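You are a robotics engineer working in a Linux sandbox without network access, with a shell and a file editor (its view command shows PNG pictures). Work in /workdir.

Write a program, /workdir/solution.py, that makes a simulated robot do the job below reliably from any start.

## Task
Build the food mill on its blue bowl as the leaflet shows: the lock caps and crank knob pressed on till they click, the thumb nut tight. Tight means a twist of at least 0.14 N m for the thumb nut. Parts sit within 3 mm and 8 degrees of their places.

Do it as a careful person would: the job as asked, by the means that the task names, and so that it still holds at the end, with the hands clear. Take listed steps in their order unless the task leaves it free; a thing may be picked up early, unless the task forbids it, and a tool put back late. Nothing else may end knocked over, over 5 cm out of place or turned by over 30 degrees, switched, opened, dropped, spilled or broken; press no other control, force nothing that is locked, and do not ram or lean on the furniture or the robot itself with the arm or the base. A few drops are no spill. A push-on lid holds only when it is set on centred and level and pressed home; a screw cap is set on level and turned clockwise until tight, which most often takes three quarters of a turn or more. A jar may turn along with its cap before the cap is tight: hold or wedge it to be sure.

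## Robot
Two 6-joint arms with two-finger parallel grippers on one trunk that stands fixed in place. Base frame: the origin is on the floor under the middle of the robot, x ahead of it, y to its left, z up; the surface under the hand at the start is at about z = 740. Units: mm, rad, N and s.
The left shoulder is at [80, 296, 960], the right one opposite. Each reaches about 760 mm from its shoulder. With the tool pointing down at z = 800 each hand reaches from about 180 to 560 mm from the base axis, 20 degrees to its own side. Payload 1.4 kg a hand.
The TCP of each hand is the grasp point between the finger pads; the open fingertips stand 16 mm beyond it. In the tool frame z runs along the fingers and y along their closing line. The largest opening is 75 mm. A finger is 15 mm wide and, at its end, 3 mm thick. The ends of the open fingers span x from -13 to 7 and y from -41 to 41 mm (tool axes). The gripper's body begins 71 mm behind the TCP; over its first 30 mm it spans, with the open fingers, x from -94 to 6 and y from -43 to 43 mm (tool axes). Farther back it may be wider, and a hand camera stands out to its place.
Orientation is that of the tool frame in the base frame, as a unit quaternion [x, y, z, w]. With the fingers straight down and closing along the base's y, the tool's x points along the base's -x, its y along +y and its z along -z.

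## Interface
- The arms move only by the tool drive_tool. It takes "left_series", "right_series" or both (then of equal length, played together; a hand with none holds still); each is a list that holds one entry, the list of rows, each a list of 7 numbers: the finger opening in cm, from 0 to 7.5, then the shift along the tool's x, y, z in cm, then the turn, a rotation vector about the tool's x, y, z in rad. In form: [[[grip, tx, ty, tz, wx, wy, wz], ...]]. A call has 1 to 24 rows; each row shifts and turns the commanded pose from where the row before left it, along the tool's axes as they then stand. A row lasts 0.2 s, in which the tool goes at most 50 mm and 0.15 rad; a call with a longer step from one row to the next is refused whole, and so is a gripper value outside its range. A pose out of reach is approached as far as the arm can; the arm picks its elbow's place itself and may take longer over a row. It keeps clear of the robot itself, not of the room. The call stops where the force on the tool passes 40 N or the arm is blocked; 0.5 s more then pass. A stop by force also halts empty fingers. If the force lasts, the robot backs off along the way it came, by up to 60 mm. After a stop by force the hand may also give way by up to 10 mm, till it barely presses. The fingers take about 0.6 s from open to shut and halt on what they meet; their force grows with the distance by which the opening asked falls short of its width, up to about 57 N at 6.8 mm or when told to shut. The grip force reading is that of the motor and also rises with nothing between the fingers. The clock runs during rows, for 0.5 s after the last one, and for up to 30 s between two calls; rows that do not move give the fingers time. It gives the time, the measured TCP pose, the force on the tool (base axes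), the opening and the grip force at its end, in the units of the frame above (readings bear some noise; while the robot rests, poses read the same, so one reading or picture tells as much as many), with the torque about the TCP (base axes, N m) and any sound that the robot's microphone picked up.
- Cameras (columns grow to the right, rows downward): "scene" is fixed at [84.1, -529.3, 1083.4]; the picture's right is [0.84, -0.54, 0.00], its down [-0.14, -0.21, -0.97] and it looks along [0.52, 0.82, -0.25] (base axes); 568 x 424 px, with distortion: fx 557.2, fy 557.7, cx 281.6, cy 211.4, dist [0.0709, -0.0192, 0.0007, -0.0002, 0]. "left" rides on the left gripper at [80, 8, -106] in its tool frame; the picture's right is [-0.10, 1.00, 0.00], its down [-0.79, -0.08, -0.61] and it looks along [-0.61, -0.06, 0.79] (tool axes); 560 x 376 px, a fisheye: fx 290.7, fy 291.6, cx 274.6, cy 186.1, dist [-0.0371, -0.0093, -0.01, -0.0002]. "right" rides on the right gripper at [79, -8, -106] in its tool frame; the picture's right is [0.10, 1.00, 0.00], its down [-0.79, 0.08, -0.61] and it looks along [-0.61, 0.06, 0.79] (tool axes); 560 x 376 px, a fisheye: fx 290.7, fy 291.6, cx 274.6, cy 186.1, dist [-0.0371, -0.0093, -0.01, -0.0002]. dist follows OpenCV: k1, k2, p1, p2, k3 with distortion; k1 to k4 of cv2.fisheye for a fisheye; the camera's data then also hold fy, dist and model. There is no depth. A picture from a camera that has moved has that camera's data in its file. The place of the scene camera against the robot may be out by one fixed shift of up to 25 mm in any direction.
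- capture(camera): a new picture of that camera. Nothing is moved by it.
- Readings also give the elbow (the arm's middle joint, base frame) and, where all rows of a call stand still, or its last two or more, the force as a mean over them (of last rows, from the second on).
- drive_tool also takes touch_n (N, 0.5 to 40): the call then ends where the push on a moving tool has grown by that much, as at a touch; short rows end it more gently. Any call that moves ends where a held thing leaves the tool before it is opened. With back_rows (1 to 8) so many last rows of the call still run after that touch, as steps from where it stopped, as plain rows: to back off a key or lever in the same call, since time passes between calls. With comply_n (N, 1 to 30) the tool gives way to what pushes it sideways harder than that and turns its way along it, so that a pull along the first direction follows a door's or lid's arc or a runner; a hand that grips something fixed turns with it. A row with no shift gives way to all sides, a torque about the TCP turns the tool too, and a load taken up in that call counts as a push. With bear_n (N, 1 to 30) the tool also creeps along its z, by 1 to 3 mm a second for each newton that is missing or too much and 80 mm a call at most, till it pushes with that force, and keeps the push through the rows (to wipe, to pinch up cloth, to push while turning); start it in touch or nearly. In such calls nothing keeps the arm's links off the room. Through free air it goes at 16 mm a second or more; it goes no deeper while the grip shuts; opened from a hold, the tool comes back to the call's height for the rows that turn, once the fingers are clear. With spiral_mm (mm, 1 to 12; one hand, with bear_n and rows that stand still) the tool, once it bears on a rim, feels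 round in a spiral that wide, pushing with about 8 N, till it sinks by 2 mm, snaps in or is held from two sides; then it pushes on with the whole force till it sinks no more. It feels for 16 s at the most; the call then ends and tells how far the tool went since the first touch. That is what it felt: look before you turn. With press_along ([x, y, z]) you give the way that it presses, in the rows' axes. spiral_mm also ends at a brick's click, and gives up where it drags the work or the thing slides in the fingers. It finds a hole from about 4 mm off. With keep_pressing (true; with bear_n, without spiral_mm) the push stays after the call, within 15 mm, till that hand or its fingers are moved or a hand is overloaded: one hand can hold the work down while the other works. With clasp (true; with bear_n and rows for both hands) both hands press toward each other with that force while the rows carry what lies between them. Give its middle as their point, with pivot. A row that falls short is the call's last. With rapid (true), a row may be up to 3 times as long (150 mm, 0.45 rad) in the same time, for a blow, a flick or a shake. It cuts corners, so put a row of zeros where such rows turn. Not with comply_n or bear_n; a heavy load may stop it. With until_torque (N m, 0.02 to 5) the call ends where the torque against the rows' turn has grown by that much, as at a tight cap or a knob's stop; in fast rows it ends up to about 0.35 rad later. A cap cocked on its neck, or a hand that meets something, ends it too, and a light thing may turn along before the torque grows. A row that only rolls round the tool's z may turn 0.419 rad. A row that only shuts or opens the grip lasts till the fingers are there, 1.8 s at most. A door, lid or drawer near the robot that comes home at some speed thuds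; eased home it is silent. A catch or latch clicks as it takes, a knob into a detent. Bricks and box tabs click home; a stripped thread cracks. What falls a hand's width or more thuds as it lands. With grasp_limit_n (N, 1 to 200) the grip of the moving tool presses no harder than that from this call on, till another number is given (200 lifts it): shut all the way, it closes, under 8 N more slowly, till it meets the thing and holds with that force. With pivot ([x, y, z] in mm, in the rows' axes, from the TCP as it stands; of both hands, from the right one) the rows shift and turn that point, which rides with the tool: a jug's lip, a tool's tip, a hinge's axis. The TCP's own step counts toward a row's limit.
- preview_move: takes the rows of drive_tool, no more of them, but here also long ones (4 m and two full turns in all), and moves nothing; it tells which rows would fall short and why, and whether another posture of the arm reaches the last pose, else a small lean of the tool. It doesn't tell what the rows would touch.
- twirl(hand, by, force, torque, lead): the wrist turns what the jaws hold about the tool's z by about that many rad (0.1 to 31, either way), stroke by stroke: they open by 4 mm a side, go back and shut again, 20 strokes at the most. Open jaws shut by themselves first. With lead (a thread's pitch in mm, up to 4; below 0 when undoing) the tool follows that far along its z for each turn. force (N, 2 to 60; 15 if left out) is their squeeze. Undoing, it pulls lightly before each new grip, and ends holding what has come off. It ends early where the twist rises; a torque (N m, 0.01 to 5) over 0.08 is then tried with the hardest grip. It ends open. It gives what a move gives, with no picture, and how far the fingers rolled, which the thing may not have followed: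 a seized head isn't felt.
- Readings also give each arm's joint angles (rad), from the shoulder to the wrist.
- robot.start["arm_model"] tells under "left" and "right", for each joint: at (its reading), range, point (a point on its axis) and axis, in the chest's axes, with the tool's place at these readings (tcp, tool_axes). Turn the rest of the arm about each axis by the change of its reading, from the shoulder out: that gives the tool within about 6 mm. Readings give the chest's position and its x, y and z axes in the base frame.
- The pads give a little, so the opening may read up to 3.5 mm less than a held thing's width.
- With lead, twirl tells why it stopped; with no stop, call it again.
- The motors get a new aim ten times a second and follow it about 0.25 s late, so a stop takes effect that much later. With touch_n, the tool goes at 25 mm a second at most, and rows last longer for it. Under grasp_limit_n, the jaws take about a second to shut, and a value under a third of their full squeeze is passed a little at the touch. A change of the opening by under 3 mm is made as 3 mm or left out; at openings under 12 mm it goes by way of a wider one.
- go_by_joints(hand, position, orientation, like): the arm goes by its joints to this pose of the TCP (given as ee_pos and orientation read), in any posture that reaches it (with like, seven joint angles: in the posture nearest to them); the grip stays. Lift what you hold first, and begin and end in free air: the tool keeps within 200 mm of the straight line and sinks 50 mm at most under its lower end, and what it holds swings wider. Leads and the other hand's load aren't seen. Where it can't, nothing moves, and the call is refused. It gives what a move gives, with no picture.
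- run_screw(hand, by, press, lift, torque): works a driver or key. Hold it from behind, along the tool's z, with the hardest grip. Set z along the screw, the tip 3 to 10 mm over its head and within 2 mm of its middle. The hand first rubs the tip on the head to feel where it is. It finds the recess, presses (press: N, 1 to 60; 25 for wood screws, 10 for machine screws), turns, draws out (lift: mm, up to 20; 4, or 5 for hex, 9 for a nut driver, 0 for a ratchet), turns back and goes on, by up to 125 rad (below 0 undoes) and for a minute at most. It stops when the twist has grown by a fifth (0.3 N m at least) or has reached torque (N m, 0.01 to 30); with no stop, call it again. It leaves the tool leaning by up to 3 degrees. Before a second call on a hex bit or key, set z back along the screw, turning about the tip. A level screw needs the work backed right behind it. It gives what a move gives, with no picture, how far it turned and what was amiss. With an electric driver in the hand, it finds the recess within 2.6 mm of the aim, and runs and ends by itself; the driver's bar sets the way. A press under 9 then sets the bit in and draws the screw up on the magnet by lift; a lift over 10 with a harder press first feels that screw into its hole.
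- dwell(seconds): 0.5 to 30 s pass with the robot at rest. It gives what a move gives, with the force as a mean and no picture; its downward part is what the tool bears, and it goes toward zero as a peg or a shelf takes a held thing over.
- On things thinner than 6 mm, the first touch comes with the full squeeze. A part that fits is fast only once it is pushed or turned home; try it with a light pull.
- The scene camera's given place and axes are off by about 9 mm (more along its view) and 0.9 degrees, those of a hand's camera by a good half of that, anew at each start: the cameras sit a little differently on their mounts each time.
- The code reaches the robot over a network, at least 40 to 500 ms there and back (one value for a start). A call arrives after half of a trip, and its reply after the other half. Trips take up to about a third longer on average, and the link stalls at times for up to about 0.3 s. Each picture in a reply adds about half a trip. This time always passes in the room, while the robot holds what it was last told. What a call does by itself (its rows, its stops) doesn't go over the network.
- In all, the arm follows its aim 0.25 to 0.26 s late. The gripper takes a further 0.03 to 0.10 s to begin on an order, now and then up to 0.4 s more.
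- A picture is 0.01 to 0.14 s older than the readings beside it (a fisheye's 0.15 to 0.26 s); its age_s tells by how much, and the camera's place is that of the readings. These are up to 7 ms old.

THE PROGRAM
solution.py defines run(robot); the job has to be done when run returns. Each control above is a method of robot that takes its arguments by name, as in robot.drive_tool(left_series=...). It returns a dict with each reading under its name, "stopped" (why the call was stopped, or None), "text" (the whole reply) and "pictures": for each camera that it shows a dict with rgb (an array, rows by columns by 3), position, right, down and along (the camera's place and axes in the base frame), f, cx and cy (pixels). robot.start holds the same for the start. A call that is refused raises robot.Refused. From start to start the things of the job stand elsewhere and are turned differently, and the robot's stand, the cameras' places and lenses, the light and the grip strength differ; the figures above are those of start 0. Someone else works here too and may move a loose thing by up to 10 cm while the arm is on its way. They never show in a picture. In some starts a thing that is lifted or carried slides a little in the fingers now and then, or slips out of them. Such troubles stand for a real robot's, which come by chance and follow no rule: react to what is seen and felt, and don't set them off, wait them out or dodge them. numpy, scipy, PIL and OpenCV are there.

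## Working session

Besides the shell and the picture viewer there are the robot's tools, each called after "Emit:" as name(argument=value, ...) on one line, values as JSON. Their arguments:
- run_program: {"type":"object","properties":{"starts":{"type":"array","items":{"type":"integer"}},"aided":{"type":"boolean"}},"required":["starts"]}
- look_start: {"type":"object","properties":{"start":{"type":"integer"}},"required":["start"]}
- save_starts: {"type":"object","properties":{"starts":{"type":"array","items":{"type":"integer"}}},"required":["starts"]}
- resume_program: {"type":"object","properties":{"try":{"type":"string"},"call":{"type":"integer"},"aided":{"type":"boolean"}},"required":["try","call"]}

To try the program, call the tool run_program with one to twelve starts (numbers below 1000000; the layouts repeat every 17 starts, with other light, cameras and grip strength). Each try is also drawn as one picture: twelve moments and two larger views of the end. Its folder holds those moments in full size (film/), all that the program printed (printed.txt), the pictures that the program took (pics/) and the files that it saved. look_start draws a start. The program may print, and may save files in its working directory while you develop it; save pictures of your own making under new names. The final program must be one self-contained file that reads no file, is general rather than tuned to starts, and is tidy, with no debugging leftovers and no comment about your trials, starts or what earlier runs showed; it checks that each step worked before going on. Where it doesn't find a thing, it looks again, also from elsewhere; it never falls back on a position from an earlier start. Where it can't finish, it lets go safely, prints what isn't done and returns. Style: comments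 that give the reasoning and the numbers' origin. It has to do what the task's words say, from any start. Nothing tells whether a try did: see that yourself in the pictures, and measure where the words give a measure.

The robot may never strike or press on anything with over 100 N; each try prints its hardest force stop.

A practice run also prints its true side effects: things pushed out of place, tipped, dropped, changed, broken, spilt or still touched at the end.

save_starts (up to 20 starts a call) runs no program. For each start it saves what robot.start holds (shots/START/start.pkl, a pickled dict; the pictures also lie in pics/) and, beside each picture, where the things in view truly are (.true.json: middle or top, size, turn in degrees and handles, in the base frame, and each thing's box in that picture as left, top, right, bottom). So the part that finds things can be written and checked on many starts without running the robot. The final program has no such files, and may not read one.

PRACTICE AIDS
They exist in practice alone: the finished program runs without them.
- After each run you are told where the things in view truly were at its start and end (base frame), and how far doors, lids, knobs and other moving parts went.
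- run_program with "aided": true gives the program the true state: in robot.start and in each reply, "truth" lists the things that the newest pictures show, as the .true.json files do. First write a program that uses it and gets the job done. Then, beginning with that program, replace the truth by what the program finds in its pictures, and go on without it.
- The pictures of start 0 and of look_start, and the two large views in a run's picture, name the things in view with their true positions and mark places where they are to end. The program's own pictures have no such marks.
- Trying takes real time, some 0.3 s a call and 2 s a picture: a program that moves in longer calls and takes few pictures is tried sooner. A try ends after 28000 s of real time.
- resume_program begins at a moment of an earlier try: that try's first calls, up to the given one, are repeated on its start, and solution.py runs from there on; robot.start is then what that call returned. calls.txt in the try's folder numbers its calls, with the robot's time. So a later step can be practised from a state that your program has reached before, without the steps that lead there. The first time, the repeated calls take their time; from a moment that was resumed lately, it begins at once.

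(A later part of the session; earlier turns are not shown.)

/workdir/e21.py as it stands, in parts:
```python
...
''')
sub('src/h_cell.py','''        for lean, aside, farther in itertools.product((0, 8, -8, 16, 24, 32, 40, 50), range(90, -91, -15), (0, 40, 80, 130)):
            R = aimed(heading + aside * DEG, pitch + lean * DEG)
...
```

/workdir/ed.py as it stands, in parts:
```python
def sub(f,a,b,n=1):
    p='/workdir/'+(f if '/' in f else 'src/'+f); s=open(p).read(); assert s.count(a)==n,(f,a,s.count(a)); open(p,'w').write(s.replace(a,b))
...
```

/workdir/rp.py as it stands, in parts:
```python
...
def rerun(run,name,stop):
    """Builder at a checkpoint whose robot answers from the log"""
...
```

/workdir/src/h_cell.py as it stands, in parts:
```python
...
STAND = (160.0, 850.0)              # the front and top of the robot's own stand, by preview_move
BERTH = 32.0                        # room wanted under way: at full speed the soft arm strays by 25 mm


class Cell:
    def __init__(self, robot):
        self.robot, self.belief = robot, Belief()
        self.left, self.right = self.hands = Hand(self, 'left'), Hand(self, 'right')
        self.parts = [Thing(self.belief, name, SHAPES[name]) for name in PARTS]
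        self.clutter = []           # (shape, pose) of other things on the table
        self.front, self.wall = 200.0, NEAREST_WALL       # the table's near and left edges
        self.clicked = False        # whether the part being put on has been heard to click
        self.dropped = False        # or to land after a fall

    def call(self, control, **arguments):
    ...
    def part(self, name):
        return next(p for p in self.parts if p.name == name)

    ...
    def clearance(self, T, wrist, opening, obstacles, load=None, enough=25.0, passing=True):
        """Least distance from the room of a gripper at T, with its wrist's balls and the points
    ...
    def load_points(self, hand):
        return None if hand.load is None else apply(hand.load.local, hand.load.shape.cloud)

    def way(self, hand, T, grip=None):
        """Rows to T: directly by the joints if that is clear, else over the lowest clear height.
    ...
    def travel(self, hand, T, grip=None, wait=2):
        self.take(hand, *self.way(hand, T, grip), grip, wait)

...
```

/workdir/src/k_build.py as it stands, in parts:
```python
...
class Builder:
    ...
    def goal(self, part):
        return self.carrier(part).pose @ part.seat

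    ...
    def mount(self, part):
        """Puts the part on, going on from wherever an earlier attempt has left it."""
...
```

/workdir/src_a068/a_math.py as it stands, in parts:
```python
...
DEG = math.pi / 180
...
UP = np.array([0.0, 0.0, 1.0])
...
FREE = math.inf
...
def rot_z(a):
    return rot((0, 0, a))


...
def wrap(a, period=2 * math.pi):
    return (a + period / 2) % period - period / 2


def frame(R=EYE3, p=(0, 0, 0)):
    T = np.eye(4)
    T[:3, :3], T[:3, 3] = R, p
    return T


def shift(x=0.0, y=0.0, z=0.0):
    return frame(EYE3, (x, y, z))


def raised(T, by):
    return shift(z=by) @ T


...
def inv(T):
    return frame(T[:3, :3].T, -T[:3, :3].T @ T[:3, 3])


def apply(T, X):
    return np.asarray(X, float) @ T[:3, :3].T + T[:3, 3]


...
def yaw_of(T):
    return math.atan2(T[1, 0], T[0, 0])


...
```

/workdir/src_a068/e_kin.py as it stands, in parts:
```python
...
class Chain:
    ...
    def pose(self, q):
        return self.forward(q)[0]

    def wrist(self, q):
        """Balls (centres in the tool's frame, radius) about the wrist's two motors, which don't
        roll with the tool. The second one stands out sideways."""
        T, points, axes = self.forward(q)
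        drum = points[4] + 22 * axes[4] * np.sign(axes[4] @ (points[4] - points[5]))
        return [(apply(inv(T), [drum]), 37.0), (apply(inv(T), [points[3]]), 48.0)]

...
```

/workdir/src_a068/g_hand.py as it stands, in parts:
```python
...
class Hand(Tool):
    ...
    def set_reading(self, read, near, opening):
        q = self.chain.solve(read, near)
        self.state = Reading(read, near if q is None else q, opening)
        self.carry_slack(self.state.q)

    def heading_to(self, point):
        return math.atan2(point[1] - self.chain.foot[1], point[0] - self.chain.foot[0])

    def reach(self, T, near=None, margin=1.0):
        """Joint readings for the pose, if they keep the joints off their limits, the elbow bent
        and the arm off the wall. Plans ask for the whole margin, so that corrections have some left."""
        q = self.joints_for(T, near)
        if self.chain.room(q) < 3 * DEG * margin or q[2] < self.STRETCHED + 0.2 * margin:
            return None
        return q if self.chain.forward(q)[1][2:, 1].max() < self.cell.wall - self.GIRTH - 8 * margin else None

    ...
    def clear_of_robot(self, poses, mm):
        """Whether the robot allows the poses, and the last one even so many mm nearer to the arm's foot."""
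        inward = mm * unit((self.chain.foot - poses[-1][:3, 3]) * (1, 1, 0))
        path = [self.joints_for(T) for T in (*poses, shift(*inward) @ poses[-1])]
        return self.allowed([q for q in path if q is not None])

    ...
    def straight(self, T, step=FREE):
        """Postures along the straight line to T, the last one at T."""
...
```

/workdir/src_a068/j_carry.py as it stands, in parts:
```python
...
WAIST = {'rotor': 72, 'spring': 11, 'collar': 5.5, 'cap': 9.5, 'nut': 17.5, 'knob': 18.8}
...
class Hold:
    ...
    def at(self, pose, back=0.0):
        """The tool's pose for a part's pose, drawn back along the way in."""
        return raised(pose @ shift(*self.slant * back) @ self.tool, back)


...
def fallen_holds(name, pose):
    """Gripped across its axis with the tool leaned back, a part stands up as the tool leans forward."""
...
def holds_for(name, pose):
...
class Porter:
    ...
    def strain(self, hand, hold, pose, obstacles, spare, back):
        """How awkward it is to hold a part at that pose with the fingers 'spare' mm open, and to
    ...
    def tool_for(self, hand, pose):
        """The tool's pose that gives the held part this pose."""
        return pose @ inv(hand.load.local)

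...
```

```bash
cd /workdir; cat src/j_carry.py
```

```text
# ----------------------------------------------------------------------------------------------
# Taking a part up and putting it down.
# ----------------------------------------------------------------------------------------------

ROUND = [i * 15 * DEG for i in range(24)]
# The turns about its axis that leave a part the same for the fingers.
TURNS = {'hopper': [0, math.pi], 'bridge': [0, math.pi], 'crank': [0]}
# Width between the fingers, height of the fingertips over the foot, and top of the gripped wall.
PINCH = {'disc': (11, 11, 28), 'rotor': (11, 52, 77), 'spring': (15, 7, 20), 'collar': (22, 2, 10),
         'bridge': (22, 2, 10), 'cap': (16.5, 5, 16.5), 'crank': (22.5, 2, 10), 'nut': (26.5, 11, 21.5),
         'knob': (22, 14, 31.5)}
# Fallen over, a part is gripped across its axis at this height, or by its faces, so far apart.
WAIST = {'rotor': 72, 'spring': 11, 'collar': 5.5, 'cap': 9.5, 'nut': 17.5, 'knob': 18.8}
FACES = {'collar': 10, 'bridge': 10, 'crank': 10, 'cap': 16.4, 'knob': 31.3}
PADS = shift(z=10)                  # the middle of a pinch, in the tool's frame
HARDEST = 200                       # as a limit of the grip's force, this lifts it
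AWKWARD = 22                        # beyond this strain, a part is first moved to a better place


class Hold:
    """A way to hold a part: the tool's pose in the part's frame."""

    def __init__(self, tool, width, cost, slant=np.zeros(3)):
        self.tool, self.width, self.cost = tool, width, cost
        self.slant = slant          # sideways part of the way in, for each mm of its height

    def turned(self, turn):
        R = rot_z(turn)
        return Hold(frame(R) @ self.tool, self.width, self.cost, R @ self.slant)

    def at(self, pose, back=0.0):
        """The tool's pose for a part's pose, drawn back along the way in."""
        return raised(pose @ shift(*self.slant * back) @ self.tool, back)


def pinch(pitch, tips, top):
    """The tool's pose for gripping an upright wall on the z axis. The fingers' lowest corner is
    at the height 'tips', and the middle of the pads meets the middle of the wall they cover."""
    R = aimed(0, pitch)
    z = tips - min((R @ (x, 0, 16))[2] for x in (FINGER_FRONT, FINGER_SECTIONS[0][1]))
    covered = min(top - tips, 24)
    pad = R @ (-0.15 * covered, 0, 16 - covered / 2)
    return frame(R, (-pad[0], 0, z))


def fallen_holds(name, pose):
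    """Gripped across its axis with the tool leaned back, a part stands up as the tool leans forward."""
    rest, grips = resting(name, *attitude(pose)), []
    if name in WAIST:
        x, y, z = apply(rest, WAIST[name] * UP)
        tips = max(3, z - 8)
        grips += [(frame(rot_z(a), (x, y, 0)), tips, 2 * z - tips, PINCH[name][0], 0) for a in (0, math.pi)]
    if name in FACES and abs(pose[2, 2]) < 0.2:
        x, y, z = apply(rest, FACES[name] / 2 * UP)
        grips += [(frame(rot_z(a * DEG), (x, y, 0)), z - 2, 2 * z, FACES[name], 3) for a in (90, -90)]
    return [Hold(inv(rest) @ at @ pinch(pitch * DEG, tips, top), width, extra + cost)
            for at, tips, top, width, extra in grips
            for pitch, cost in ((-30, 0), (-22, 1), (-14, 2), (0, 3), (12, 2), (22, 1), (33, 2), (39, 2.5), (45, 3))]


def blade_holds(pose):
    """Where a fallen rotor's shaft is out of reach, it is first moved by the flat of its upper blade."""
    vertical = pose[2, :3]
    up = unit(vertical * (1, 1, 0))
    point = np.array([25, 12, 0]) * np.sign(up @ (25, 12, 0)) + 0.5 * UP
    return [Hold(frame(np.column_stack([cross(across, up), across, up]), point) @ pinch(pitch * DEG, -6, 10),
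                 2, AWKWARD, up / (up @ vertical) - vertical)
            for across in (UP, -UP) for pitch in (22, 0, 35, 45)]


def ready(name, pose):
    """Whether a part can go to the mill from this pose. Only the knob has room there for a level hand."""
    return name == 'knob' or not fallen(pose)


def righted(name, pose):
    """The tilted pose at which a fallen part is let go, to drop onto its foot. At table height the tool
    leans through 75 degrees at most; the rotor tips back from up to 53, the flat parts from up to 63."""
    return landed(name, pose, (38 if name == 'rotor' else 15 if name in WAIST else 48) * DEG)


def holds_for(name, pose):
    if fallen(pose):
        return fallen_holds(name, pose) + (blade_holds(pose) if name == 'rotor' else [])
    # Leaned by 22 degrees, a finger is symmetric about the vertical and needs the least room.
    pitches = [(p * DEG, abs(p - 22) / 8) for p in (22, 28, 14, 34, 40, 45, 50, 0)]
    if name == 'hopper':
        # By the wall, which leans out by 21 degrees and is 57 mm from the axis 14 mm under the rim.
        found = []
        for bearing, side, (pitch, cost) in itertools.product(range(45, 136, 15), (1, -1), pitches[:4]):
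            wall = frame(rot_z((bearing - 90 * side) * DEG)) @ frame(rot_x(-side * 21 * DEG), (0, side * 55.7, 55))
            found.append(Hold(wall @ pinch(pitch, -12, 14), 3.5, cost + abs(bearing - 90) / 45,
                              wall[:3, 2] / wall[2, 2] - UP))
        return found
    width, tips, top = PINCH[name]
    bearings = (0, 20, -20, 180, 160, 200) if name == 'crank' else (0,)
    found = [Hold(frame(rot_z(b * DEG)) @ pinch(pitch, tips, top), width, cost + abs(wrap(b, 180)) / 20)
             for pitch, cost in pitches for b in bearings]
    if name == 'crank':
        # Where there is no room at its hub, it is first moved by its pin.
        found += [Hold(frame(rot_z(b), (PIN_X, 0, 0)) @ pinch(pitch, 11, 26), 8, AWKWARD + cost)
                  for pitch, cost in pitches[:5] for b in ROUND[::2]]
    return found


class Porter:
    """Plans holds and carries them out."""

    def __init__(self, cell, finder):
        self.cell, self.belief, self.finder = cell, cell.belief, finder
        self.shunned = []           # tool poses that proved hard to get to or to grasp at

    # ---- planning

    def strain(self, hand, hold, pose, obstacles, spare, back):
        """How awkward it is to hold a part at that pose with the fingers 'spare' mm open, and to
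        come or go by 'back' mm; endless if it can't be done."""
        T = hold.at(pose)
        q = hand.reach(T)
        if q is None:
            return FREE
        room = min(hand.chain.room(q), hand.chain.room(hand.reach(hold.at(pose, back), q)))
        if room < 0:
            return FREE
        wrist = hand.chain.wrist(q)

        def gap_at(*backs):
            return min(self.cell.clearance(hold.at(pose, b), wrist, hold.width + spare, obstacles,
                                           enough=12, passing=False) for b in backs)

        gap, sunk = gap_at(0, 12, 30), max(0, TABLE - apply(T, gripper_cloud(hold.width))[:, 2].min())
        if gap < 1.5 or sunk > 4:
            return FREE
        overhung = 2.5 * max(0, 6 - gap_at(55, 80))        # as by the hopper's ears
        failures = sum(norm(twist_of(inv(S) @ T) / spreads(12, 12)) < 1 for S in self.shunned)
        # Within 120 mm of each other, one wrist meets the other hand's camera.
        crowding = max(0, 250 - norm((T - self.cell.other(hand).pose)[:2, 3])) / 4
        return (0.5 * (12 - gap) + 0.4 * max(0, 12 - room / DEG) + 5 * max(0, 1 - q[2])
                + abs(q[5]) + abs(q[4] - math.pi / 2) + 6 * failures + crowding + sunk + overhung)

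    def options(self, hand, hold, name, poses, obstacles, spare, back):
        """Over the poses and the part's turns, easiest first: (strain, turned hold, pose)."""
        found = []
        for pose, turn in itertools.product(poses, [0] if slanted(poses[0]) else TURNS.get(name, ROUND)):
            option = hold.turned(turn)
            T = option.at(pose)
            aside = abs(wrap(yaw_of(T @ frame(rot_z(math.pi / 2))) - math.pi / 2 - hand.heading_to(T[:3, 3])))
            found.append((aside, option, pose))
        weighed = []
        for aside, option, pose in sorted(found, key=lambda f: f[0]):
            if aside < min([110 * DEG] + [w[0] + 0.5 for w in weighed]):
                # At the mill, a hand that comes from aside spoils the other camera's view.
                cost = max(0, aside / DEG - 40) / 2 * (pose[2, 3] > TABLE + 20)
                weighed.append((cost + self.strain(hand, option, pose, obstacles, spare, back), option, pose))
        return sorted((w for w in weighed if w[0] < FREE), key=lambda w: w[0])

    def takings(self, hand, hold, part, pose):
        """The options for taking up the part, which itself is in the open fingers' way."""
        obstacles = self.cell.obstacles(part, hand) + [(part.shape, inv(pose))]
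        return self.options(hand, hold, part.name, [pose], obstacles, 20, 45)

    def can_take(self, hand, part):
        return any(self.first_allowed(hand, self.takings(hand, hold, part, part.pose))[0] < FREE
                   for hold in holds_for(part.name, part.pose))

    def plan(self, hand, part, goals, rise, start=None):
        """The easiest way from the part's pose, or from a supposed one, to one of the goals:
        (cost, hold at the start, the part's pose at the goal for that same hold)."""
        pose = part.pose if start is None else start
        others = self.cell.obstacles(part, hand)
        best = FREE, None, None
        for hold in sorted(holds_for(part.name, pose), key=lambda h: h.cost):
            takings = hold.cost < best[0] and self.takings(hand, hold, part, pose)
            givings = takings and self.options(hand, hold, part.name, goals, others, 8, rise)
            if givings and hold.cost + takings[0][0] + givings[0][0] < best[0]:
                there, taken, _ = self.first_allowed(hand, takings) if start is None else takings[0]
                here, given, goal = self.first_allowed(hand, givings) if start is None else givings[0]
                if hold.cost + there + here < best[0]:
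                    best = hold.cost + there + here, taken, given.at(goal) @ inv(taken.tool)
        return best

    def first_allowed(self, hand, options):
        """Only the robot knows exactly where its own body and other arm are in the way. Corrections
        need about 8 mm more."""
        for strain, hold, pose in options:
            if hand.clear_of_robot([hold.at(pose, 45), hold.at(pose)], 8):
                return strain, hold, pose
        return FREE, None, None

    def free_poses(self, part, rest):
        """For each place that both arms reach, the best first: the poses in which the part can
        rest there with room for the fingers."""
        others = self.cell.obstacles(part)

        def room(X):
            return min(shape.clearance(apply(into, X), 90) for shape, into in others)

        spots = []
        for x, y in itertools.product(range(300, 601, 20), range(-140, 241, 20)):
            gap = room(np.array([(x, y, TABLE + z) for z in (3, 15, 30, 60)], float))
            if gap > 20 and x > self.cell.front + 25:
                cramped = max(0, 45 + min(part.shape.spread, 45) - gap)
                spots.append((math.hypot(x - 390, y - 70) / 30 + cramped / 4, x, y))
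        offered, turns = [], ROUND[::2] if part.name in TURNS or slanted(rest) else [0]
        for _, x, y in sorted(spots):
            if any(math.dist((x, y), spot) < 25 for spot in offered):
                continue
            poses = [frame(rot_z(a), (x, y, TABLE)) @ rest for a in turns]
            clouds = [apply(pose, part.shape.cloud) for pose in poses]
            poses = [pose for pose, X in zip(poses, clouds) if self.cell.on_table(X, 15).all() and room(X) > 12]
            if poses:
                offered.append((x, y))
                yield poses

    # ---- holding

    def close_on(self, hand, part, hold, force):
        cell = self.cell
        self.shunned.append(hold.at(part.pose))
        span = min(hold.width + 24, 75)
        hand.set_grip(max(span, 45))
        cell.travel(hand, hold.at(part.pose, 45))
        for back in (14, 1):
            if not surely_there(part, cell.look(hand, [part]).fits[part]):
                raise Setback(f'the {part.name} is not where it was seen')
            hand.grip = span
            hand.line(hold.at(part.pose, back), step=6 + back)
        hand.settle(hold.at(part.pose), (0, 0, 12), within=1.0)
        hand.set_grip(0, grasp_limit_n=force)
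        # The pads give, so the opening reads up to 3.5 mm short of the width.
        if not max(hold.width - 4.5, 0.3 * hold.width) < hand.state.opening < hold.width + 2.5:
            raise Setback(f'the fingers closed to {hand.state.opening} mm on the {part.name}')
        self.shunned.pop()

    def grasp(self, hand, part, hold):
        self.close_on(hand, part, hold, HARDEST)
        part.last_rest = part.pose if part.parent is None else None
        self.belief.attach(part, hand)
        hand.load, hand.hold, hand.held_width = part, hold, hand.state.opening
        # The pads centre the part and square it up; along them it stays where it was.
        self.belief.loosen(part, spreads((0.4, 2, 0.4), (3, 1, 3)), hand.pose @ PADS)
        self.belief.assume(hand, part, inv(hold.tool), spreads((FREE, 0.3, FREE), (1, FREE, 1)), hold.tool @ PADS)
        self.admit_swivel(hand, 6)

    def admit_swivel(self, hand, degrees):
        """Gripped by its round hub or pin, the crank may turn about it."""
        if hand.load.name == 'crank':
            about = frame(hand.load.pose[:3, :3], (hand.pose @ PADS)[:3, 3])
            self.belief.loosen(hand.load, spreads(0, (0, 0, degrees)), about)

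    def pick(self, hand, part, hold, lift=35):
        self.grasp(hand, part, hold)
        hand.line(raised(hand.pose, lift))
        self.check_load(hand)

    def check_load(self, hand, things=()):
        """Measures how the part lies in the fingers by now, and the things too."""
        part = hand.load
        if hand.emptied():
            raise Setback(f'the {part.name} has slipped out of the fingers')
        self.belief.loosen(part, spreads((0.7, 0.05, 0.7), (0.2, 2, 0.2)), hand.pose @ PADS)
        before = self.belief.snapshot()
        view = self.cell.look(hand, [*things, part])
        # A part that is mostly hidden, deep in the hopper, tells nothing either way.
        if view.fits[part].match < 0.6 and view.fits[part].seen > 0.25:
            first = self.belief.snapshot()
            self.belief.restore(before)
            self.belief.loosen(part, spreads((4, 0.2, 4), (0.5, 10, 0.5)), hand.pose @ PADS)
            self.admit_swivel(hand, 8)
            wider = self.cell.measure(view, [*things, part])[part]
            # By its freedom alone the wider fit gains up to 0.12.
            if not wider.good or wider.match < view.fits[part].match + (0.15 if view.fits[part].good else 0.05):
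                self.belief.restore(first)
                if not view.fits[part].good:
                    raise Setback(f'the {part.name} can\'t be made out in the fingers')
        return view

    def tool_for(self, hand, pose):
        """The tool's pose that gives the held part this pose."""
        return pose @ inv(hand.load.local)

    def hover(self, hand, pose, within):
        """Brings the held part's foot there. From below it rises first: it may hang beside a post."""
        miss = (pose - hand.load.pose)[:3, 3]
        if miss[2] > 2 and norm(miss[:2]) > 3:
            hand.line(raised(hand.pose, miss[2] + 3), 4)
        T = self.tool_for(hand, pose)
        hand.line(T, 4)
        hand.settle(T, hand.load.local[:3, 3], within)

    def lower(self, hand, pose):
        """Lowers the held part toward the pose until it bears on something, and gives how high
        over the pose that is. In free air friction changes the force read by up to 3 N."""
        def height():
            return hand.load.pose[2, 3] - pose[2, 3]

        free, planned, level = hand.force[2], hand.straight(self.tool_for(hand, raised(pose, height())))[-1], height()
        while level > -9 and hand.force[2] < free + 4:
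            level -= 3
            q = hand.straight(self.tool_for(hand, raised(pose, level)))[-1]
            hand.drive([hand.aim + q - planned + 0.6 * (planned - hand.state.q)], 2)
            planned = q
            if hand.halted or hand.emptied():
                raise Setback(f'lowering the {hand.load.name} was stopped: {hand.halted}')
        return height() + hand.SAG * (hand.force[2] - free)

    def feel(self, hand, pose):
        """Feels for the hole in a spiral, and gives the height over the pose afterwards. The
        spiral is wide, because the loose shaft leans along by up to 3 mm before anything slides."""
        hand.drive([], 2, bear_n=5, spiral_mm=6, press_along=(-hand.pose[2, :3]).tolist())
        hand.aim = hand.state.q
        return hand.load.pose[2, 3] - pose[2, 3] + 5 * hand.SAG

    def let_go(self, hand, parent, spare, away):
        part = hand.load
        hand.aim = hand.state.q
        self.belief.attach(part, parent)
        hand.load = None
        hand.set_grip(hand.state.opening + spare)
        hand.line(shift(*away) @ hand.pose)

    def set_down(self, hand, pose, blind=False):
        """Blind, it allows for a part that has slid down as far as it can: 30 mm, for the rotor."""
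        part = hand.load
        self.shunned.append(self.tool_for(hand, pose))
        self.cell.travel(hand, self.tool_for(hand, raised(pose, 60 if blind else 30)))
        self.shunned.pop()
        if not blind:
            self.check_load(hand)
        self.hover(hand, raised(pose, 36 if blind else 6), 1.5)
        self.land(hand, pose)

    def land(self, hand, pose):
        """Lowers the held part onto the table and lets go of it."""
        part = hand.load
        self.lower(hand, pose)
        # A part that is let go tilted may lean on a finger, which is then drawn out lengthwise.
        rest = landed(part.name, pose)
        part.astray = tilt_of(pose) > tilt_of(rest) + 5 * DEG
        out = -hand.pose[:3, 2] if part.astray else UP + pose[:3, :3] @ hand.hold.slant
        self.let_go(hand, None, 10 if part.astray else 14, 40 * out)
        self.finder.lay(part, rest, 3, 5)

    def undo_pick(self, hand):
        """A part that has only just been lifted goes straight back down, for it may have slid and
        hang by its very end. Gives whether that was the case."""
        part, grasped = hand.load, hand.pose @ inv(hand.hold.tool)
        if part.last_rest is None or norm((grasped - part.last_rest)[:2, 3]) > 12:
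            return False
        self.belief.put(part, hand, grasped, spreads(3, 5))
        self.land(hand, part.last_rest)
        return True

    def put_back(self, hand, blind):
        """Puts the held part where it was taken from, or, if that was the mill, on a free place.
        Blind, the part is taken to lie in the fingers as it was grasped."""
        part, hold = hand.load, hand.hold
        self.cell.park(self.cell.other(hand))
        if blind:
            self.belief.put(part, hand, hand.pose @ inv(hold.tool), spreads(3, 5))
        else:
            self.check_load(hand)
        if part.last_rest is not None:
            return self.set_down(hand, part.last_rest, blind)
        for poses in self.free_poses(part, resting(part.name)):
            for _, given, pose in self.options(hand, hold, part.name, poses, self.cell.obstacles(part), 14, 45):
                return self.set_down(hand, given.at(pose) @ inv(hold.tool), blind)
        raise Setback(f'there is no place to put the {part.name} down')

    # ---- fetching

    def locate(self, part):
        """Makes sure where a part is just now, and which way up."""
        there = part.known and not part.astray and self.finder.confirm(self.cell.hand_for(part.middle), part)
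        if not there:
            self.finder.search(part)
        if part.name in ('cap', 'knob') and (fallen(part.pose) or not there):
            self.finder.orient(part)

    def approach(self, part, goals, rise):
        """Gets the part to where the left hand can take it to one of the goals; gives the hold
        and that goal. One that has landed upside down needs three moves at most."""
        cell = self.cell
        for moves in range(4):
            self.locate(part)
            cell.park(cell.right)
            cost, hold, goal = FREE, None, None
            if ready(part.name, part.pose):
                cost, hold, goal = self.plan(cell.left, part, goals, rise)
            if cost < AWKWARD or part.parent is not None or moves == 3 or not self.bring_near(part, goals, rise):
                break
        if hold is None:
            raise Setback(f'there is no way to hold the {part.name}')
        return hold, goal

    def onward(self, part, pose, goals, rise):
        """How awkward the next move would be with the part at that pose: to the goals, or onto its foot."""
        if ready(part.name, pose):
            return self.plan(self.cell.left, part, goals, rise, pose)[0]
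        goals = [turning(apply(pose, part.shape.middle), a) @ righted(part.name, pose) for a in ROUND[::2]]
        return min(self.plan(hand, part, goals, 35, pose)[0] for hand in self.cell.hands)

    def bring_near(self, part, goals, rise):
        """Moves the part to where the left hand can go on with it; gives whether there was a way.
        If it can, it stands a fallen part up on the way, or lays one that is upside down on its side."""
        cell = self.cell
        cell.park(cell.left)
        tilt, roll = attitude(part.pose)
        if tilt > 120 * DEG:
            tilts = [105 * DEG]
        else:
            tilts = [tilt] if ready(part.name, part.pose) else [tilt_of(righted(part.name, part.pose)), tilt]
        hands = [hand for hand in cell.hands if self.can_take(hand, part)]
        for tilt in tilts if hands else []:
            plans = [(FREE, None, None, None)]
            for tried, poses in enumerate(itertools.islice(self.free_poses(part, resting(part.name, tilt, roll)), 30)):
                poses = [p for p in poses if self.onward(part, landed(part.name, p), goals, rise) < AWKWARD - 3]
                plans += [(*self.plan(hand, part, poses, 35), hand) for hand in hands if poses]
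                if min(plan[0] for plan in plans) < (AWKWARD / 2 if tried < 11 else FREE):
                    break
            _, hold, pose, hand = min(plans, key=lambda plan: plan[0])
            if hold is not None:
                self.pick(hand, part, hold)
                self.set_down(hand, pose)
                return True
        return False
```

```bash
cd /workdir; python3 - <<'E'
from ed import sub
sub('src/h_cell.py',"""        self.clicked = False        # whether the part being put on has been heard to click
        self.dropped = False        # or to land after a fall
""","""        self.clicked = False        # whether the part being put on has been heard to click,
        self.snapped = False        # to make a sound that may have been its click,
        self.dropped = False        # or to land after a fall
""")
E
sed -n '/def obstacles/,$p' src/h_cell.py; cat rp.py; ls runs/067_start218/*.pkl runs/067_start219/*.pkl
```

```text
    def obstacles(self, but, hand=None):
        """Shapes in the way, with the inverse of their poses; for a hand, the other one too,
        where it is and where it is bound for."""
        found = [(p.shape, p.pose) for p in self.parts if p.known and p is not but]
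        return [(shape, inv(pose)) for shape, pose in found + self.clutter] + (self.other_hand(hand) if hand else [])

    def other_hand(self, hand):
        other = self.other(hand)
        return [(shape, inv(pose)) for T in [other.pose] + other.bound_for
                for shape, pose in gripper_shapes(T, other.state.opening) + [(BODY, T)]]

    def clearance(self, T, wrist, opening, obstacles, load=None, enough=25.0, passing=True):
        """Least distance from the room of a gripper at T, with its wrist's balls and the points
        'load' in its frame. Unless it is only passing, it may come close to the table and the stand."""
        cloud = gripper_cloud(opening) if load is None else np.vstack([gripper_cloud(opening), load])
        least = enough
        for points, radius in [(cloud, 0.0)] + HAND_BALLS + wrist:
            X = apply(T, points)
            least = min(least, self.wall - X[:, 1].max() - radius)
            if passing or radius:
                least = min(least, X[:, 2].min() - TABLE - radius)
            if passing:
                least = min(least, norm(np.maximum(X[:, ::2] - STAND, 0)).min() - radius)
            centre = X.mean(0)
            size = norm(X - centre).max() + radius
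            for shape, into in obstacles:
                if norm(apply(into, centre) - shape.middle) < size + shape.radius + least:
                    least = min(least, shape.clearance(apply(into, X), least + radius) - radius)
        return least

    def load_points(self, hand):
        return None if hand.load is None else apply(hand.load.local, hand.load.shape.cloud)

    def way(self, hand, T, grip=None):
        """Rows to T: directly by the joints if that is clear, else over the lowest clear height.
        They are shorter, so slower, where there is little room. Gives the least share of the
        wanted room that they leave, and the rows."""
        goal = hand.reach(T, margin=0.5)
        if goal is None:
            raise Setback(f'a pose is out of the {hand.side} arm\'s reach')
        obstacles, load = self.obstacles(hand.load, hand), self.load_points(hand)
        opening = max(hand.state.opening, grip or 0)

        def room(q):
            P = hand.pose_for(q)
            return P[:3, 3], self.clearance(P, hand.chain.wrist(q), opening, obstacles, load, 60.0)

        ends, best = [room(hand.state.q), room(goal)], (-FREE, None)
        for height in (0, *range(790, 1001, 30)):
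            stations = self.stations(hand, hand.state.q, goal, height)
            share, gap, path = 1.0, ends[0][1], []
            for a, b in zip(stations, stations[1:]):
                rows, t = len(hand.divide(a, b)), 0.0
                while t < 1 and share > best[0]:
                    t = min(1.0, t + max(gap / 60, 0.3) / rows)
                    path.append(a + (b - a) * t)
                    at, gap = room(path[-1])
                    # Near the ends, the ends' own room must do.
                    wanted = min([BERTH] + [end - 2 + 0.2 * norm(at - place) for place, end in ends])
                    share = min(share, 1 + (gap - wanted) / (max(wanted, 0) + 6))
            if share > best[0] and hand.allowed(path):
                best = share, path
                if share >= 1:
                    break
        return best

    def travel(self, hand, T, grip=None, wait=2):
        self.take(hand, *self.way(hand, T, grip), grip, wait)

    def take(self, hand, share, path, grip, wait=2):
        if share < 0.3:
            raise Setback(f'no clear way for the {hand.side} arm')
        if grip is not None and hand.load is None:
            hand.grip = grip
        hand.follow(path, wait)

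    def stations(self, hand, q0, q1, height):
        """Postures for a way that keeps over that height: up, across and down. A long move by
        the joints sags in between, so it is propped up on the way."""
        ends = [self.above(hand, q, height) for q in (q0, q1)]
        n = 1 + int(norm(ends[1] - ends[0]) / 0.6)
        between = [self.above(hand, ends[0] + (ends[1] - ends[0]) * i / n, height) for i in range(1, n)]
        found = [q0]
        for q in [ends[0], *between, ends[1], q1]:
            found += [q] * (q is not found[-1])
        return found

    def above(self, hand, q, height):
        """The posture lifted to that height and off the wall; drawn in and leaned forward as far
        as reach asks."""
        T = hand.pose_for(q)
        if T[2, 3] < height - 5:
            T = raised(T, height - T[2, 3])
            T[1, 3] -= BERTH - self.clearance(T, hand.chain.wrist(q), 75, [], self.load_points(hand), BERTH, False)
            inward = unit((hand.chain.foot - T[:3, 3]) * (1, 1, 0))
            for back, lean in ((0, 0), (25, 0), (0, 10), (50, 10), (0, 25), (80, 25), (120, 40)):
                lifted = hand.reach(frame(rot(cross(UP, inward) * lean * DEG) @ T[:3, :3], T[:3, 3] + inward * back), q)
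                if lifted is not None:
                    return lifted
        return q

    def park(self, hand):
        """High up and out of the other arm's way; the left one is kept from the wall."""
        point = (330, 290, 930) if hand is self.left else (310, -410, 930)
        T = frame(aimed(hand.heading_to(point), 10 * DEG), point)
        if norm(hand.miss(T)) > 30:
            self.travel(hand, T, wait=0)

    def hand_for(self, point, divide=-20):
        """The hand on the point's side of a y, with the other one out of its way."""
        hand = self.left if point[1] > divide else self.right
        self.park(self.other(hand))
        return hand

    def viewpoints(self, hand, point, distance, pitch, heading, grip):
        """Poses that bring the point into the free part of the picture, 22 degrees off the
        tool's z; first those with the tool nearest to the pitch and heading, and nothing tall in the way."""
        obstacles, load = self.obstacles(hand.load, hand), self.load_points(hand)
        poses, costs = [], []
        leans, asides = (0, 8, -8, 16, 24, 32, 40, 50), range(90, -91, -15)
        for lean, aside, farther in itertools.product(leans, asides, (0, 40, 80, 130)):
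            R = aimed(heading + aside * DEG, pitch + lean * DEG)
            eye = point - (distance + farther) * R @ rot_y(-22 * DEG) @ UP
            poses.append(frame(R, eye - R @ hand.camera.local[:3, 3]))
            costs.append(abs(lean) + 0.8 * abs(aside) + 0.4 * farther + 100 * (abs(aside) > 45 or farther > 80))
        eyes = np.array([apply(T, hand.camera.local[:3, 3]) for T in poses])
        for part in self.parts:
            if part.known and part.shape.height > 35 and TABLE < point[2] < TABLE + 20:
                costs = costs + 60 * part.shape.hides(apply(inv(part.pose), eyes), apply(inv(part.pose), point))
        for T in (poses[i] for i in np.argsort(costs, kind='stable')):
            q = hand.reach(T)
            if q is not None and self.clearance(T, hand.chain.wrist(q), grip, obstacles, load) > 24:
                # The arm overshoots, so it must be clear of itself a little farther in too.
                if hand.clear_of_robot([T], 20):
                    yield T

    def go_see(self, hand, point, distance, pitch, aside=0.0, grip=75):
        best, heading = (-FREE, None), hand.heading_to(point) + aside
        for T in itertools.islice(self.viewpoints(hand, point, distance, pitch, heading, grip), 6):
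            best = max(best, self.way(hand, T, grip), key=lambda way: way[0])
            if best[0] > 0.6:
                break
        self.take(hand, *best, grip)
from ck import *
class End(Exception): pass
def rerun(run,name,stop):
    """Builder at a checkpoint whose robot answers from the log"""
    b=load(run,name); at=int(name.split('_')[1])
    if run not in _logs: _logs.clear(); _logs[run]=pickle.load(open(f'/workdir/runs/{run}/log.pkl','rb'))['log']
    L=_logs[run]; R=b.cell.robot; R.at=at
    def answer(kind):
        def f(**k):
            if R.at>=stop: raise End
            n,_,r=L[R.at]; R.at+=1
            if n!=kind: print('diverged',R.at,n,kind); raise End
            R.last=r; return r
        return f
    R.capture=answer('capture'); R.drive_tool=answer('drive_tool')
    return b
from ck import _logs
runs/067_start218/ck_10_790.pkl
runs/067_start218/ck_10_809.pkl
runs/067_start218/ck_10_868.pkl
runs/067_start218/ck_10_929.pkl
runs/067_start218/ck_1_21.pkl
runs/067_start218/ck_2_145.pkl
runs/067_start218/ck_2_86.pkl
runs/067_start218/ck_3_226.pkl
runs/067_start218/ck_4_282.pkl
runs/067_start218/ck_5_362.pkl
runs/067_start218/ck_6_455.pkl
runs/067_start218/ck_7_544.pkl
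runs/067_start218/ck_8_617.pkl
runs/067_start218/ck_9_722.pkl
runs/067_start218/ck_end.pkl
runs/067_start218/log.pkl
runs/067_start219/ck_1_21.pkl
runs/067_start219/ck_2_92.pkl
runs/067_start219/ck_3_145.pkl
runs/067_start219/ck_3_170.pkl
runs/067_start219/ck_3_235.pkl
runs/067_start219/ck_3_299.pkl
runs/067_start219/ck_end.pkl
runs/067_start219/log.pkl
```

```bash
cd /workdir; python3 - <<'E'
from ed import sub
sub('src/h_cell.py','''    def travel(self, hand, T, grip=None, wait=2):
        self.take(hand, *self.way(hand, T, grip), grip, wait)

    def take(self, hand, share, path, grip, wait=2):
        if share < 0.3:
''','''    def travel(self, hand, T, grip=None, wait=2):
        share, path = self.way(hand, T, grip)
        if share < LEAST_SHARE and self.sidestep(hand):
            share, path = self.way(hand, T, grip)
        self.take(hand, share, path, grip, wait)

    def sidestep(self, hand):
        """Moves the hand out from under something, such as the hopper's ear, the way that gains
        the most room. Gives whether there was one."""
        obstacles, load = self.obstacles(hand.load, hand), self.load_points(hand)

        def room(T):
            q = hand.reach(T, hand.state.q, 0.1)
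            if q is None:
                return -FREE
            return self.clearance(T, hand.chain.wrist(q), hand.state.opening, obstacles, load, 60.0)

        here = room(hand.pose)
        steps = [[shift(*rot_z(a * DEG) @ (mm, 0, 0)) @ hand.pose for mm in (8, 16, 28, 40)] for a in range(0, 360, 30)]
        steps = [poses for poses in steps if min(map(room, poses)) > here - 1 and room(poses[-1]) > here + 6]
        for poses in sorted(steps, key=lambda poses: -room(poses[-1])):
            if hand.clear_of_robot(poses, 8):
                hand.line(poses[-1], 8)
                return True
        return False

    def take(self, hand, share, path, grip, wait=2):
        if share < LEAST_SHARE:
''')
sub('src/h_cell.py','''strays by 25 mm
''','''strays by 25 mm
LEAST_SHARE = 0.3                   # of that room, a way in short, slow rows needs this much
''')
E
cat mk.sh; cat lib.py | head -20; ./mk.sh full >/dev/null; cat > t218.py <<'E'
from rp import *
b=rerun('067_start218','10_809',2000)
c=b.cell; nut=c.part('nut')
real=Cell.sidestep
def ss(self,hand):
    print('SIDESTEP',np.round(hand.pose[:3,3]))
    def line(T,step=20,wait=2):
        print(' to',np.round(T[:3,3])); q=hand.straight(T)[-1]; hand.set_reading(hand.chain.pose(q),q,hand.state.opening); hand.aim=q
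    hand.line=line
    r=real(self,hand); print(r); 
    print('share',self.way(hand,b.porter.tool_for(hand,raised(b.goal(nut),35)))[0]); raise End
Cell.sidestep=ss
try: b.mount(nut)
except End: print('end',c.robot.at)
E
timeout 200 python3 t218.py 2>&1 | grep -v "  look" | tail -12
```

```text
#!/bin/bash
# development build: library + debug helpers + an experiment
cat /workdir/src/*.py /workdir/dev/debug.py /workdir/dev/debug2.py /workdir/dev/$1.py > /workdir/solution.py && python -c "import ast;ast.parse(open('/workdir/solution.py').read())"
import os; os.environ["OMP_NUM_THREADS"]=os.environ["OPENBLAS_NUM_THREADS"]="1"
import glob
for _f in sorted(glob.glob('/workdir/'+os.environ.get('SRC','src')+'/*.py'))+['/workdir/dev/debug.py']: exec(compile(open(_f).read(),_f,'exec'))
SIDESTEP [427. 188. 800.]
 to [427. 228. 800.]
True
share 0.6895936692269784
end 848
```

```bash
cd /workdir; cat > t219.py <<'E'
from rp import *
b=load('067_start219','end')
c=b.cell; r=c.part('rotor'); P=b.porter
print(np.round(r.pose,2), np.round(c.part('hopper').pose,1))
print('waist',apply(r.pose,72*UP).round(),'tip',apply(r.pose,r.shape.height*UP).round(),[h.pose[:3,3].round() for h in c.hands])
for hand in c.hands:
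    obstacles=c.obstacles(r,hand)+[(r.shape,inv(r.pose))]
    for hold in holds_for('rotor',r.pose):
        T=hold.at(r.pose); q=hand.reach(T)
        aside = abs(wrap(yaw_of(T @ frame(rot_z(math.pi / 2))) - math.pi / 2 - hand.heading_to(T[:3, 3])))/DEG
        s=f'{hand.side} w{hold.width} c{hold.cost} at {T[:3,3].round()} z {T[:3,2].round(2)} aside {aside:.0f} '
        if q is None: 
            if aside<110: print(s,'no reach')
            continue
        w=hand.chain.wrist(q)
        print(s,'room',round(hand.chain.room(hand.reach(hold.at(r.pose,45),q)),2),'gap',round(min(c.clearance(hold.at(r.pose,k),w,hold.width+20,obstacles,enough=12,passing=False) for k in (0,12,30)),1),'strain',round(P.strain(hand,hold,r.pose,obstacles,20,45),1))
E
timeout 200 python3 t219.py 2>&1 | tail -70; ls runs/067_start219/film | tail -3
```

```text
[[  0.26   0.35   0.9  503.75]
 [  0.23  -0.93   0.29 -15.24]
 [  0.94   0.13  -0.32 774.05]
 [  0.     0.     0.     1.  ]] [[  1.    0.2   0.  482.1]
 [ -0.2   1.    0.   89. ]
 [ -0.   -0.    1.  784.4]
 [  0.    0.    0.    1. ]]
waist [569.   6. 751.] tip [593.  14. 743.] [array([329., 290., 932.]), array([ 304., -408.,  934.])]
left w11 c0 at [570.   7. 760.] z [-0.48 -0.16 -0.87] aside 48  no reach
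left w11 c1 at [569.   6. 760.] z [-0.36 -0.12 -0.93] aside 48  no reach
left w11 c2 at [568.   6. 760.] z [-0.23 -0.08 -0.97] aside 48  no reach
left w11 c3 at [566.   5. 759.] z [-0. -0. -1.] aside 48  no reach
left w11 c2 at [565.   5. 760.] z [ 0.2   0.06 -0.98] aside 48  no reach
left w11 c1 at [564.   4. 761.] z [ 0.36  0.12 -0.93] aside 49  no reach
left w11 c2 at [563.   4. 760.] z [ 0.52  0.17 -0.84] aside 49  room -1.0 gap -0.3 strain inf
left w11 c2.5 at [562.   4. 760.] z [ 0.6   0.2  -0.78] aside 49  room 0.95 gap -1.6 strain inf
left w11 c3 at [562.   4. 759.] z [ 0.67  0.22 -0.71] aside 49  room 0.91 gap -2.3 strain inf
left w2 c22 at [517. -14. 810.] z [-0.16 -0.45 -0.88] aside 37  no reach
left w2 c22 at [517. -17. 808.] z [-0.3  -0.1  -0.95] aside 37  no reach
left w2 c22 at [516. -13. 809.] z [-0.07 -0.63 -0.78] aside 37  room -1.0 gap -4.2 strain inf
left w2 c22 at [515. -13. 808.] z [ 0.01 -0.74 -0.67] aside 37  room 0.78 gap -16.5 strain inf
right w11 c0 at [570.   7. 760.] z [-0.48 -0.16 -0.87] aside 13  no reach
right w11 c1 at [569.   6. 760.] z [-0.36 -0.12 -0.93] aside 13  no reach
right w11 c2 at [568.   6. 760.] z [-0.23 -0.08 -0.97] aside 13  no reach
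right w11 c3 at [566.   5. 759.] z [-0. -0. -1.] aside 13  no reach
right w11 c2 at [565.   5. 760.] z [ 0.2   0.06 -0.98] aside 13  no reach
right w11 c1 at [564.   4. 761.] z [ 0.36  0.12 -0.93] aside 13  no reach
right w11 c2 at [563.   4. 760.] z [ 0.52  0.17 -0.84] aside 13  room 0.97 gap -0.3 strain inf
right w11 c2.5 at [562.   4. 760.] z [ 0.6   0.2  -0.78] aside 13  room 1.1 gap -1.6 strain inf
right w11 c3 at [562.   4. 759.] z [ 0.67  0.22 -0.71] aside 13  room 1.16 gap -2.3 strain inf
right w2 c22 at [517. -14. 810.] z [-0.16 -0.45 -0.88] aside 104  no reach
right w2 c22 at [517. -17. 808.] z [-0.3  -0.1  -0.95] aside 104  no reach
right w2 c22 at [516. -13. 809.] z [-0.07 -0.63 -0.78] aside 104  no reach
right w2 c22 at [515. -13. 808.] z [ 0.01 -0.74 -0.67] aside 104  no reach
right w2 c22 at [520. -24. 810.] z [-0.4   0.26 -0.88] aside 77  no reach
right w2 c22 at [519. -22. 808.] z [-0.3  -0.1  -0.95] aside 77  no reach
right w2 c22 at [520. -26. 809.] z [-0.42  0.46 -0.78] aside 77  no reach
right w2 c22 at [520. -27. 808.] z [-0.43  0.6  -0.67] aside 77  no reach
09_414s.png
10_581s.png
11_771s.png
```

View /workdir/runs/067_start219/film.png

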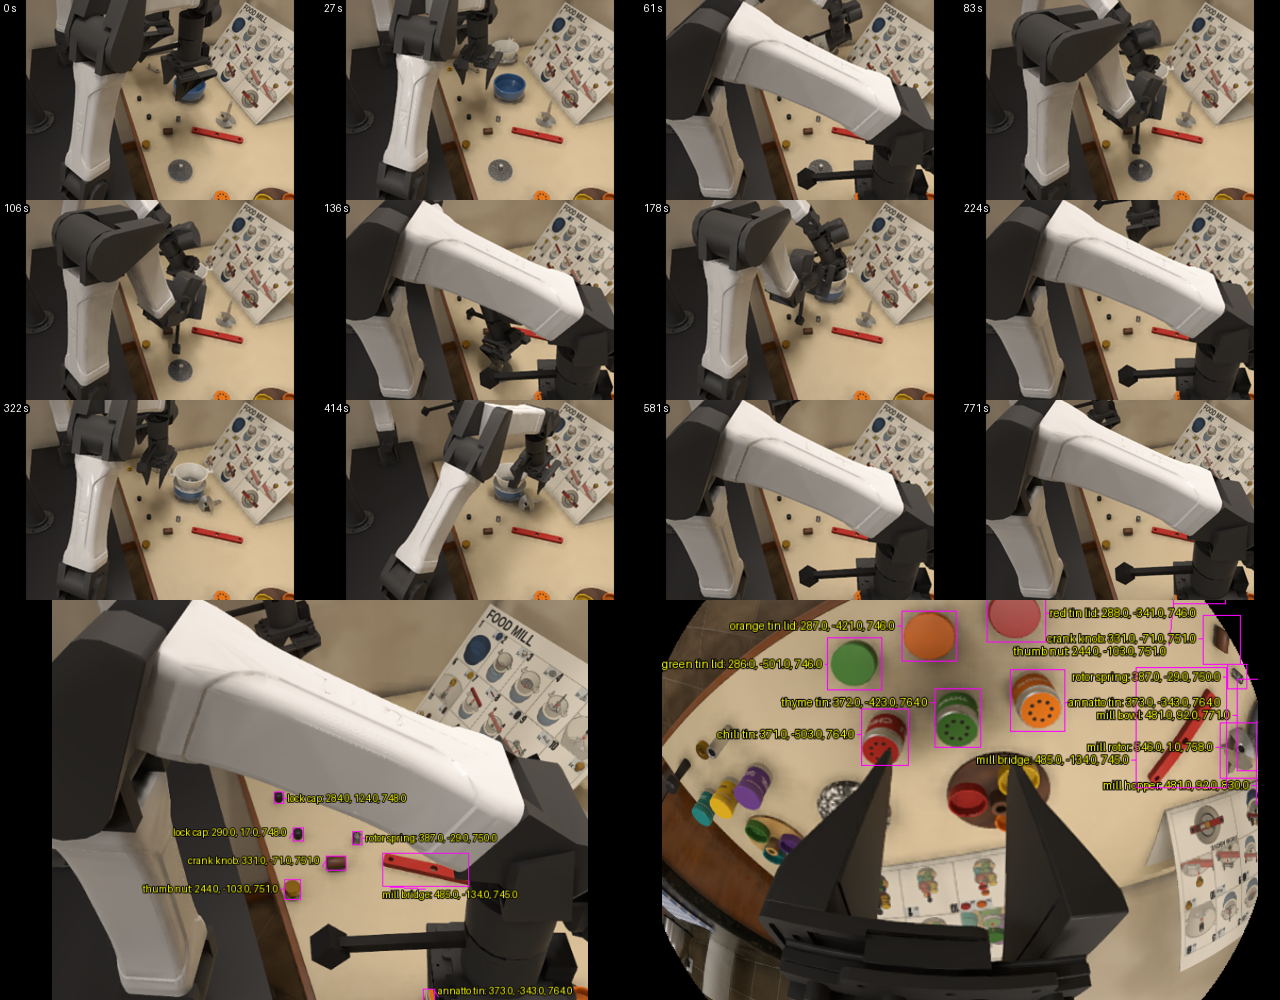

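```bash
cd /workdir; sed -n 15,47p src/c_parts.py; cat > t219b.py <<'E'
from rp import *
b=load('067_start219','end')
c=b.cell; r=c.part('rotor'); P=b.porter
for waist in (72,76,80,84):
  WAIST['rotor']=waist
  for hand in c.hands:
    obstacles=c.obstacles(r,hand)+[(r.shape,inv(r.pose))]
    for hold in fallen_holds('rotor',r.pose):
        T=hold.at(r.pose); q=hand.reach(T)
        if q is None: continue
        w=hand.chain.wrist(q)
        print(waist,hand.side,T[:3,2].round(2),'room',round(hand.chain.room(hand.reach(hold.at(r.pose,45),q)),2),'gap',round(min(c.clearance(hold.at(r.pose,k),w,hold.width+20,obstacles,enough=12,passing=False) for k in (0,12,30)),1),'strain',round(P.strain(hand,hold,r.pose,obstacles,20,45),1))
E
timeout 200 python3 t219b.py 2>&1 | tail -30
```

```text
def blade(start, pieces=5):
    """One of the rotor's two blades, as flat pieces: it curls up by 16 mm over 143 degrees."""
    def corner(i, r, under=0):
        a = start + (143 * i / pieces - 2) * DEG
        return r * math.cos(a), r * math.sin(a), 0.2 + 16.2 * (i / pieces) ** 2.3 - under

    return [Hull([corner(k, r, under) for k in (i, i + 1) for r in (9, 36.5) for under in (0, 0.2)],
                 [(corner(i, 36.5), corner(i + 1, 36.5))]
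                 + [(corner(k, 11), corner(k, 36.5)) for k in (i, i + 1) if k in (0, pieces)])
            for i in range(pieces)]


SHAPES = {
    'bowl': Shape(Lathe([(0, 0), (48, 0), (62.8, 33.3), (62.8, 62), (57.6, 62), (57.6, 33.7), (45, 9), (0, 9)])),
    'hopper': Shape(Lathe([(32, 0), (42, 0), (42, 18), (53.5, 18), (53.5, 11), (56, 11), (56, 18), (64, 18), (64, 21),
                           (43.5, 21), (62.5, 69.1), (59, 69.1), (38.7, 12), (38.7, 3), (32, 3)], soft=(2, 3, 4, 6, 9)),
                    *ear(1), *ear(-1)),
    'disc': Shape(Lathe([(0, 0), (38, 0), (38, 2.4), (5.9, 2.4), (5.9, 28.5), (0, 28.5)], soft=(3,))),
    'rotor': Shape(Lathe([(0, 0), (10.5, 0), (10.5, 34), (5.5, 34), (5.5, 78), (4.5, 78), (4.5, 87.5), (2.9, 87.5),
                          (2.9, 99), (0, 99)], soft=(1, 3, 5, 7)), *blade(0), *blade(math.pi)),
    'spring': Shape(Lathe([(6, 0), (7.6, 0), (7.6, 19.8), (6, 19.8)], soft=(0, 3))),
    'collar': Shape(tube(6.5, 10.9, 0, 10)),
    'bridge': Shape(bar(-84.3, 84.3, 11, 0, 10.1, holes=[(0, 6.2), (POST_X, 4.5), (-POST_X, 4.5)])),
    'cap': Shape(rod(8.25, 0, 16.4)),
    'crank': Shape(tube(4.8, 10.9, 0, 10), bar(9, PIN_X - 5, 6.9, 0, 6.2, seams=(1, 3)),
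                   rod(8.9, 0, 6.3, (PIN_X, 0)), rod(4, 6.3, 26, (PIN_X, 0), soft=(1,))),
    'nut': Shape(Lathe([(0, 0), (7.4, 0), (7.4, 13.3), (13.4, 13.3), (13.4, 21.6), (0, 21.6)])),
    'knob': Shape(Lathe([(5.2, 0), (11, 0), (11, 31.3), (0, 31.3), (0, 21), (5.2, 21)], soft=(5,))),
}


# The ways a part may rest, as tilt and roll in degrees: first as it is laid out, then as it may
# land when dropped. The rotor lies on its blades' rim and its tip; the other large parts stay upright.
72 left [ 0.52  0.17 -0.84] room -1.0 gap -0.3 strain inf
72 left [ 0.6   0.2  -0.78] room 0.95 gap -1.6 strain inf
72 left [ 0.67  0.22 -0.71] room 0.91 gap -2.3 strain inf
72 right [ 0.52  0.17 -0.84] room 0.97 gap -0.3 strain inf
72 right [ 0.6   0.2  -0.78] room 1.1 gap -1.6 strain inf
72 right [ 0.67  0.22 -0.71] room 1.16 gap -2.3 strain inf
76 left [ 0.52  0.17 -0.84] room -1.0 gap -0.6 strain inf
76 left [ 0.6   0.2  -0.78] room 0.95 gap -1.3 strain inf
76 left [ 0.67  0.22 -0.71] room 0.91 gap -2.0 strain inf
76 right [ 0.52  0.17 -0.84] room 0.93 gap -0.6 strain inf
76 right [ 0.6   0.2  -0.78] room 1.09 gap -1.3 strain inf
76 right [ 0.67  0.22 -0.71] room 1.15 gap -2.0 strain inf
80 left [ 0.6   0.2  -0.78] room 0.93 gap -0.5 strain inf
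80 left [ 0.67  0.22 -0.71] room 0.91 gap -1.5 strain inf
80 right [ 0.52  0.17 -0.84] room 0.89 gap -0.2 strain inf
80 right [ 0.6   0.2  -0.78] room 1.07 gap -0.5 strain inf
80 right [ 0.67  0.22 -0.71] room 1.14 gap -1.5 strain inf
84 left [ 0.6   0.2  -0.78] room 0.91 gap 0.3 strain inf
84 left [ 0.67  0.22 -0.71] room 0.92 gap -0.9 strain inf
84 right [ 0.52  0.17 -0.84] room 0.86 gap 1.0 strain inf
84 right [ 0.6   0.2  -0.78] room 1.06 gap 0.3 strain inf
84 right [ 0.67  0.22 -0.71] room 1.13 gap -0.9 strain inf
```

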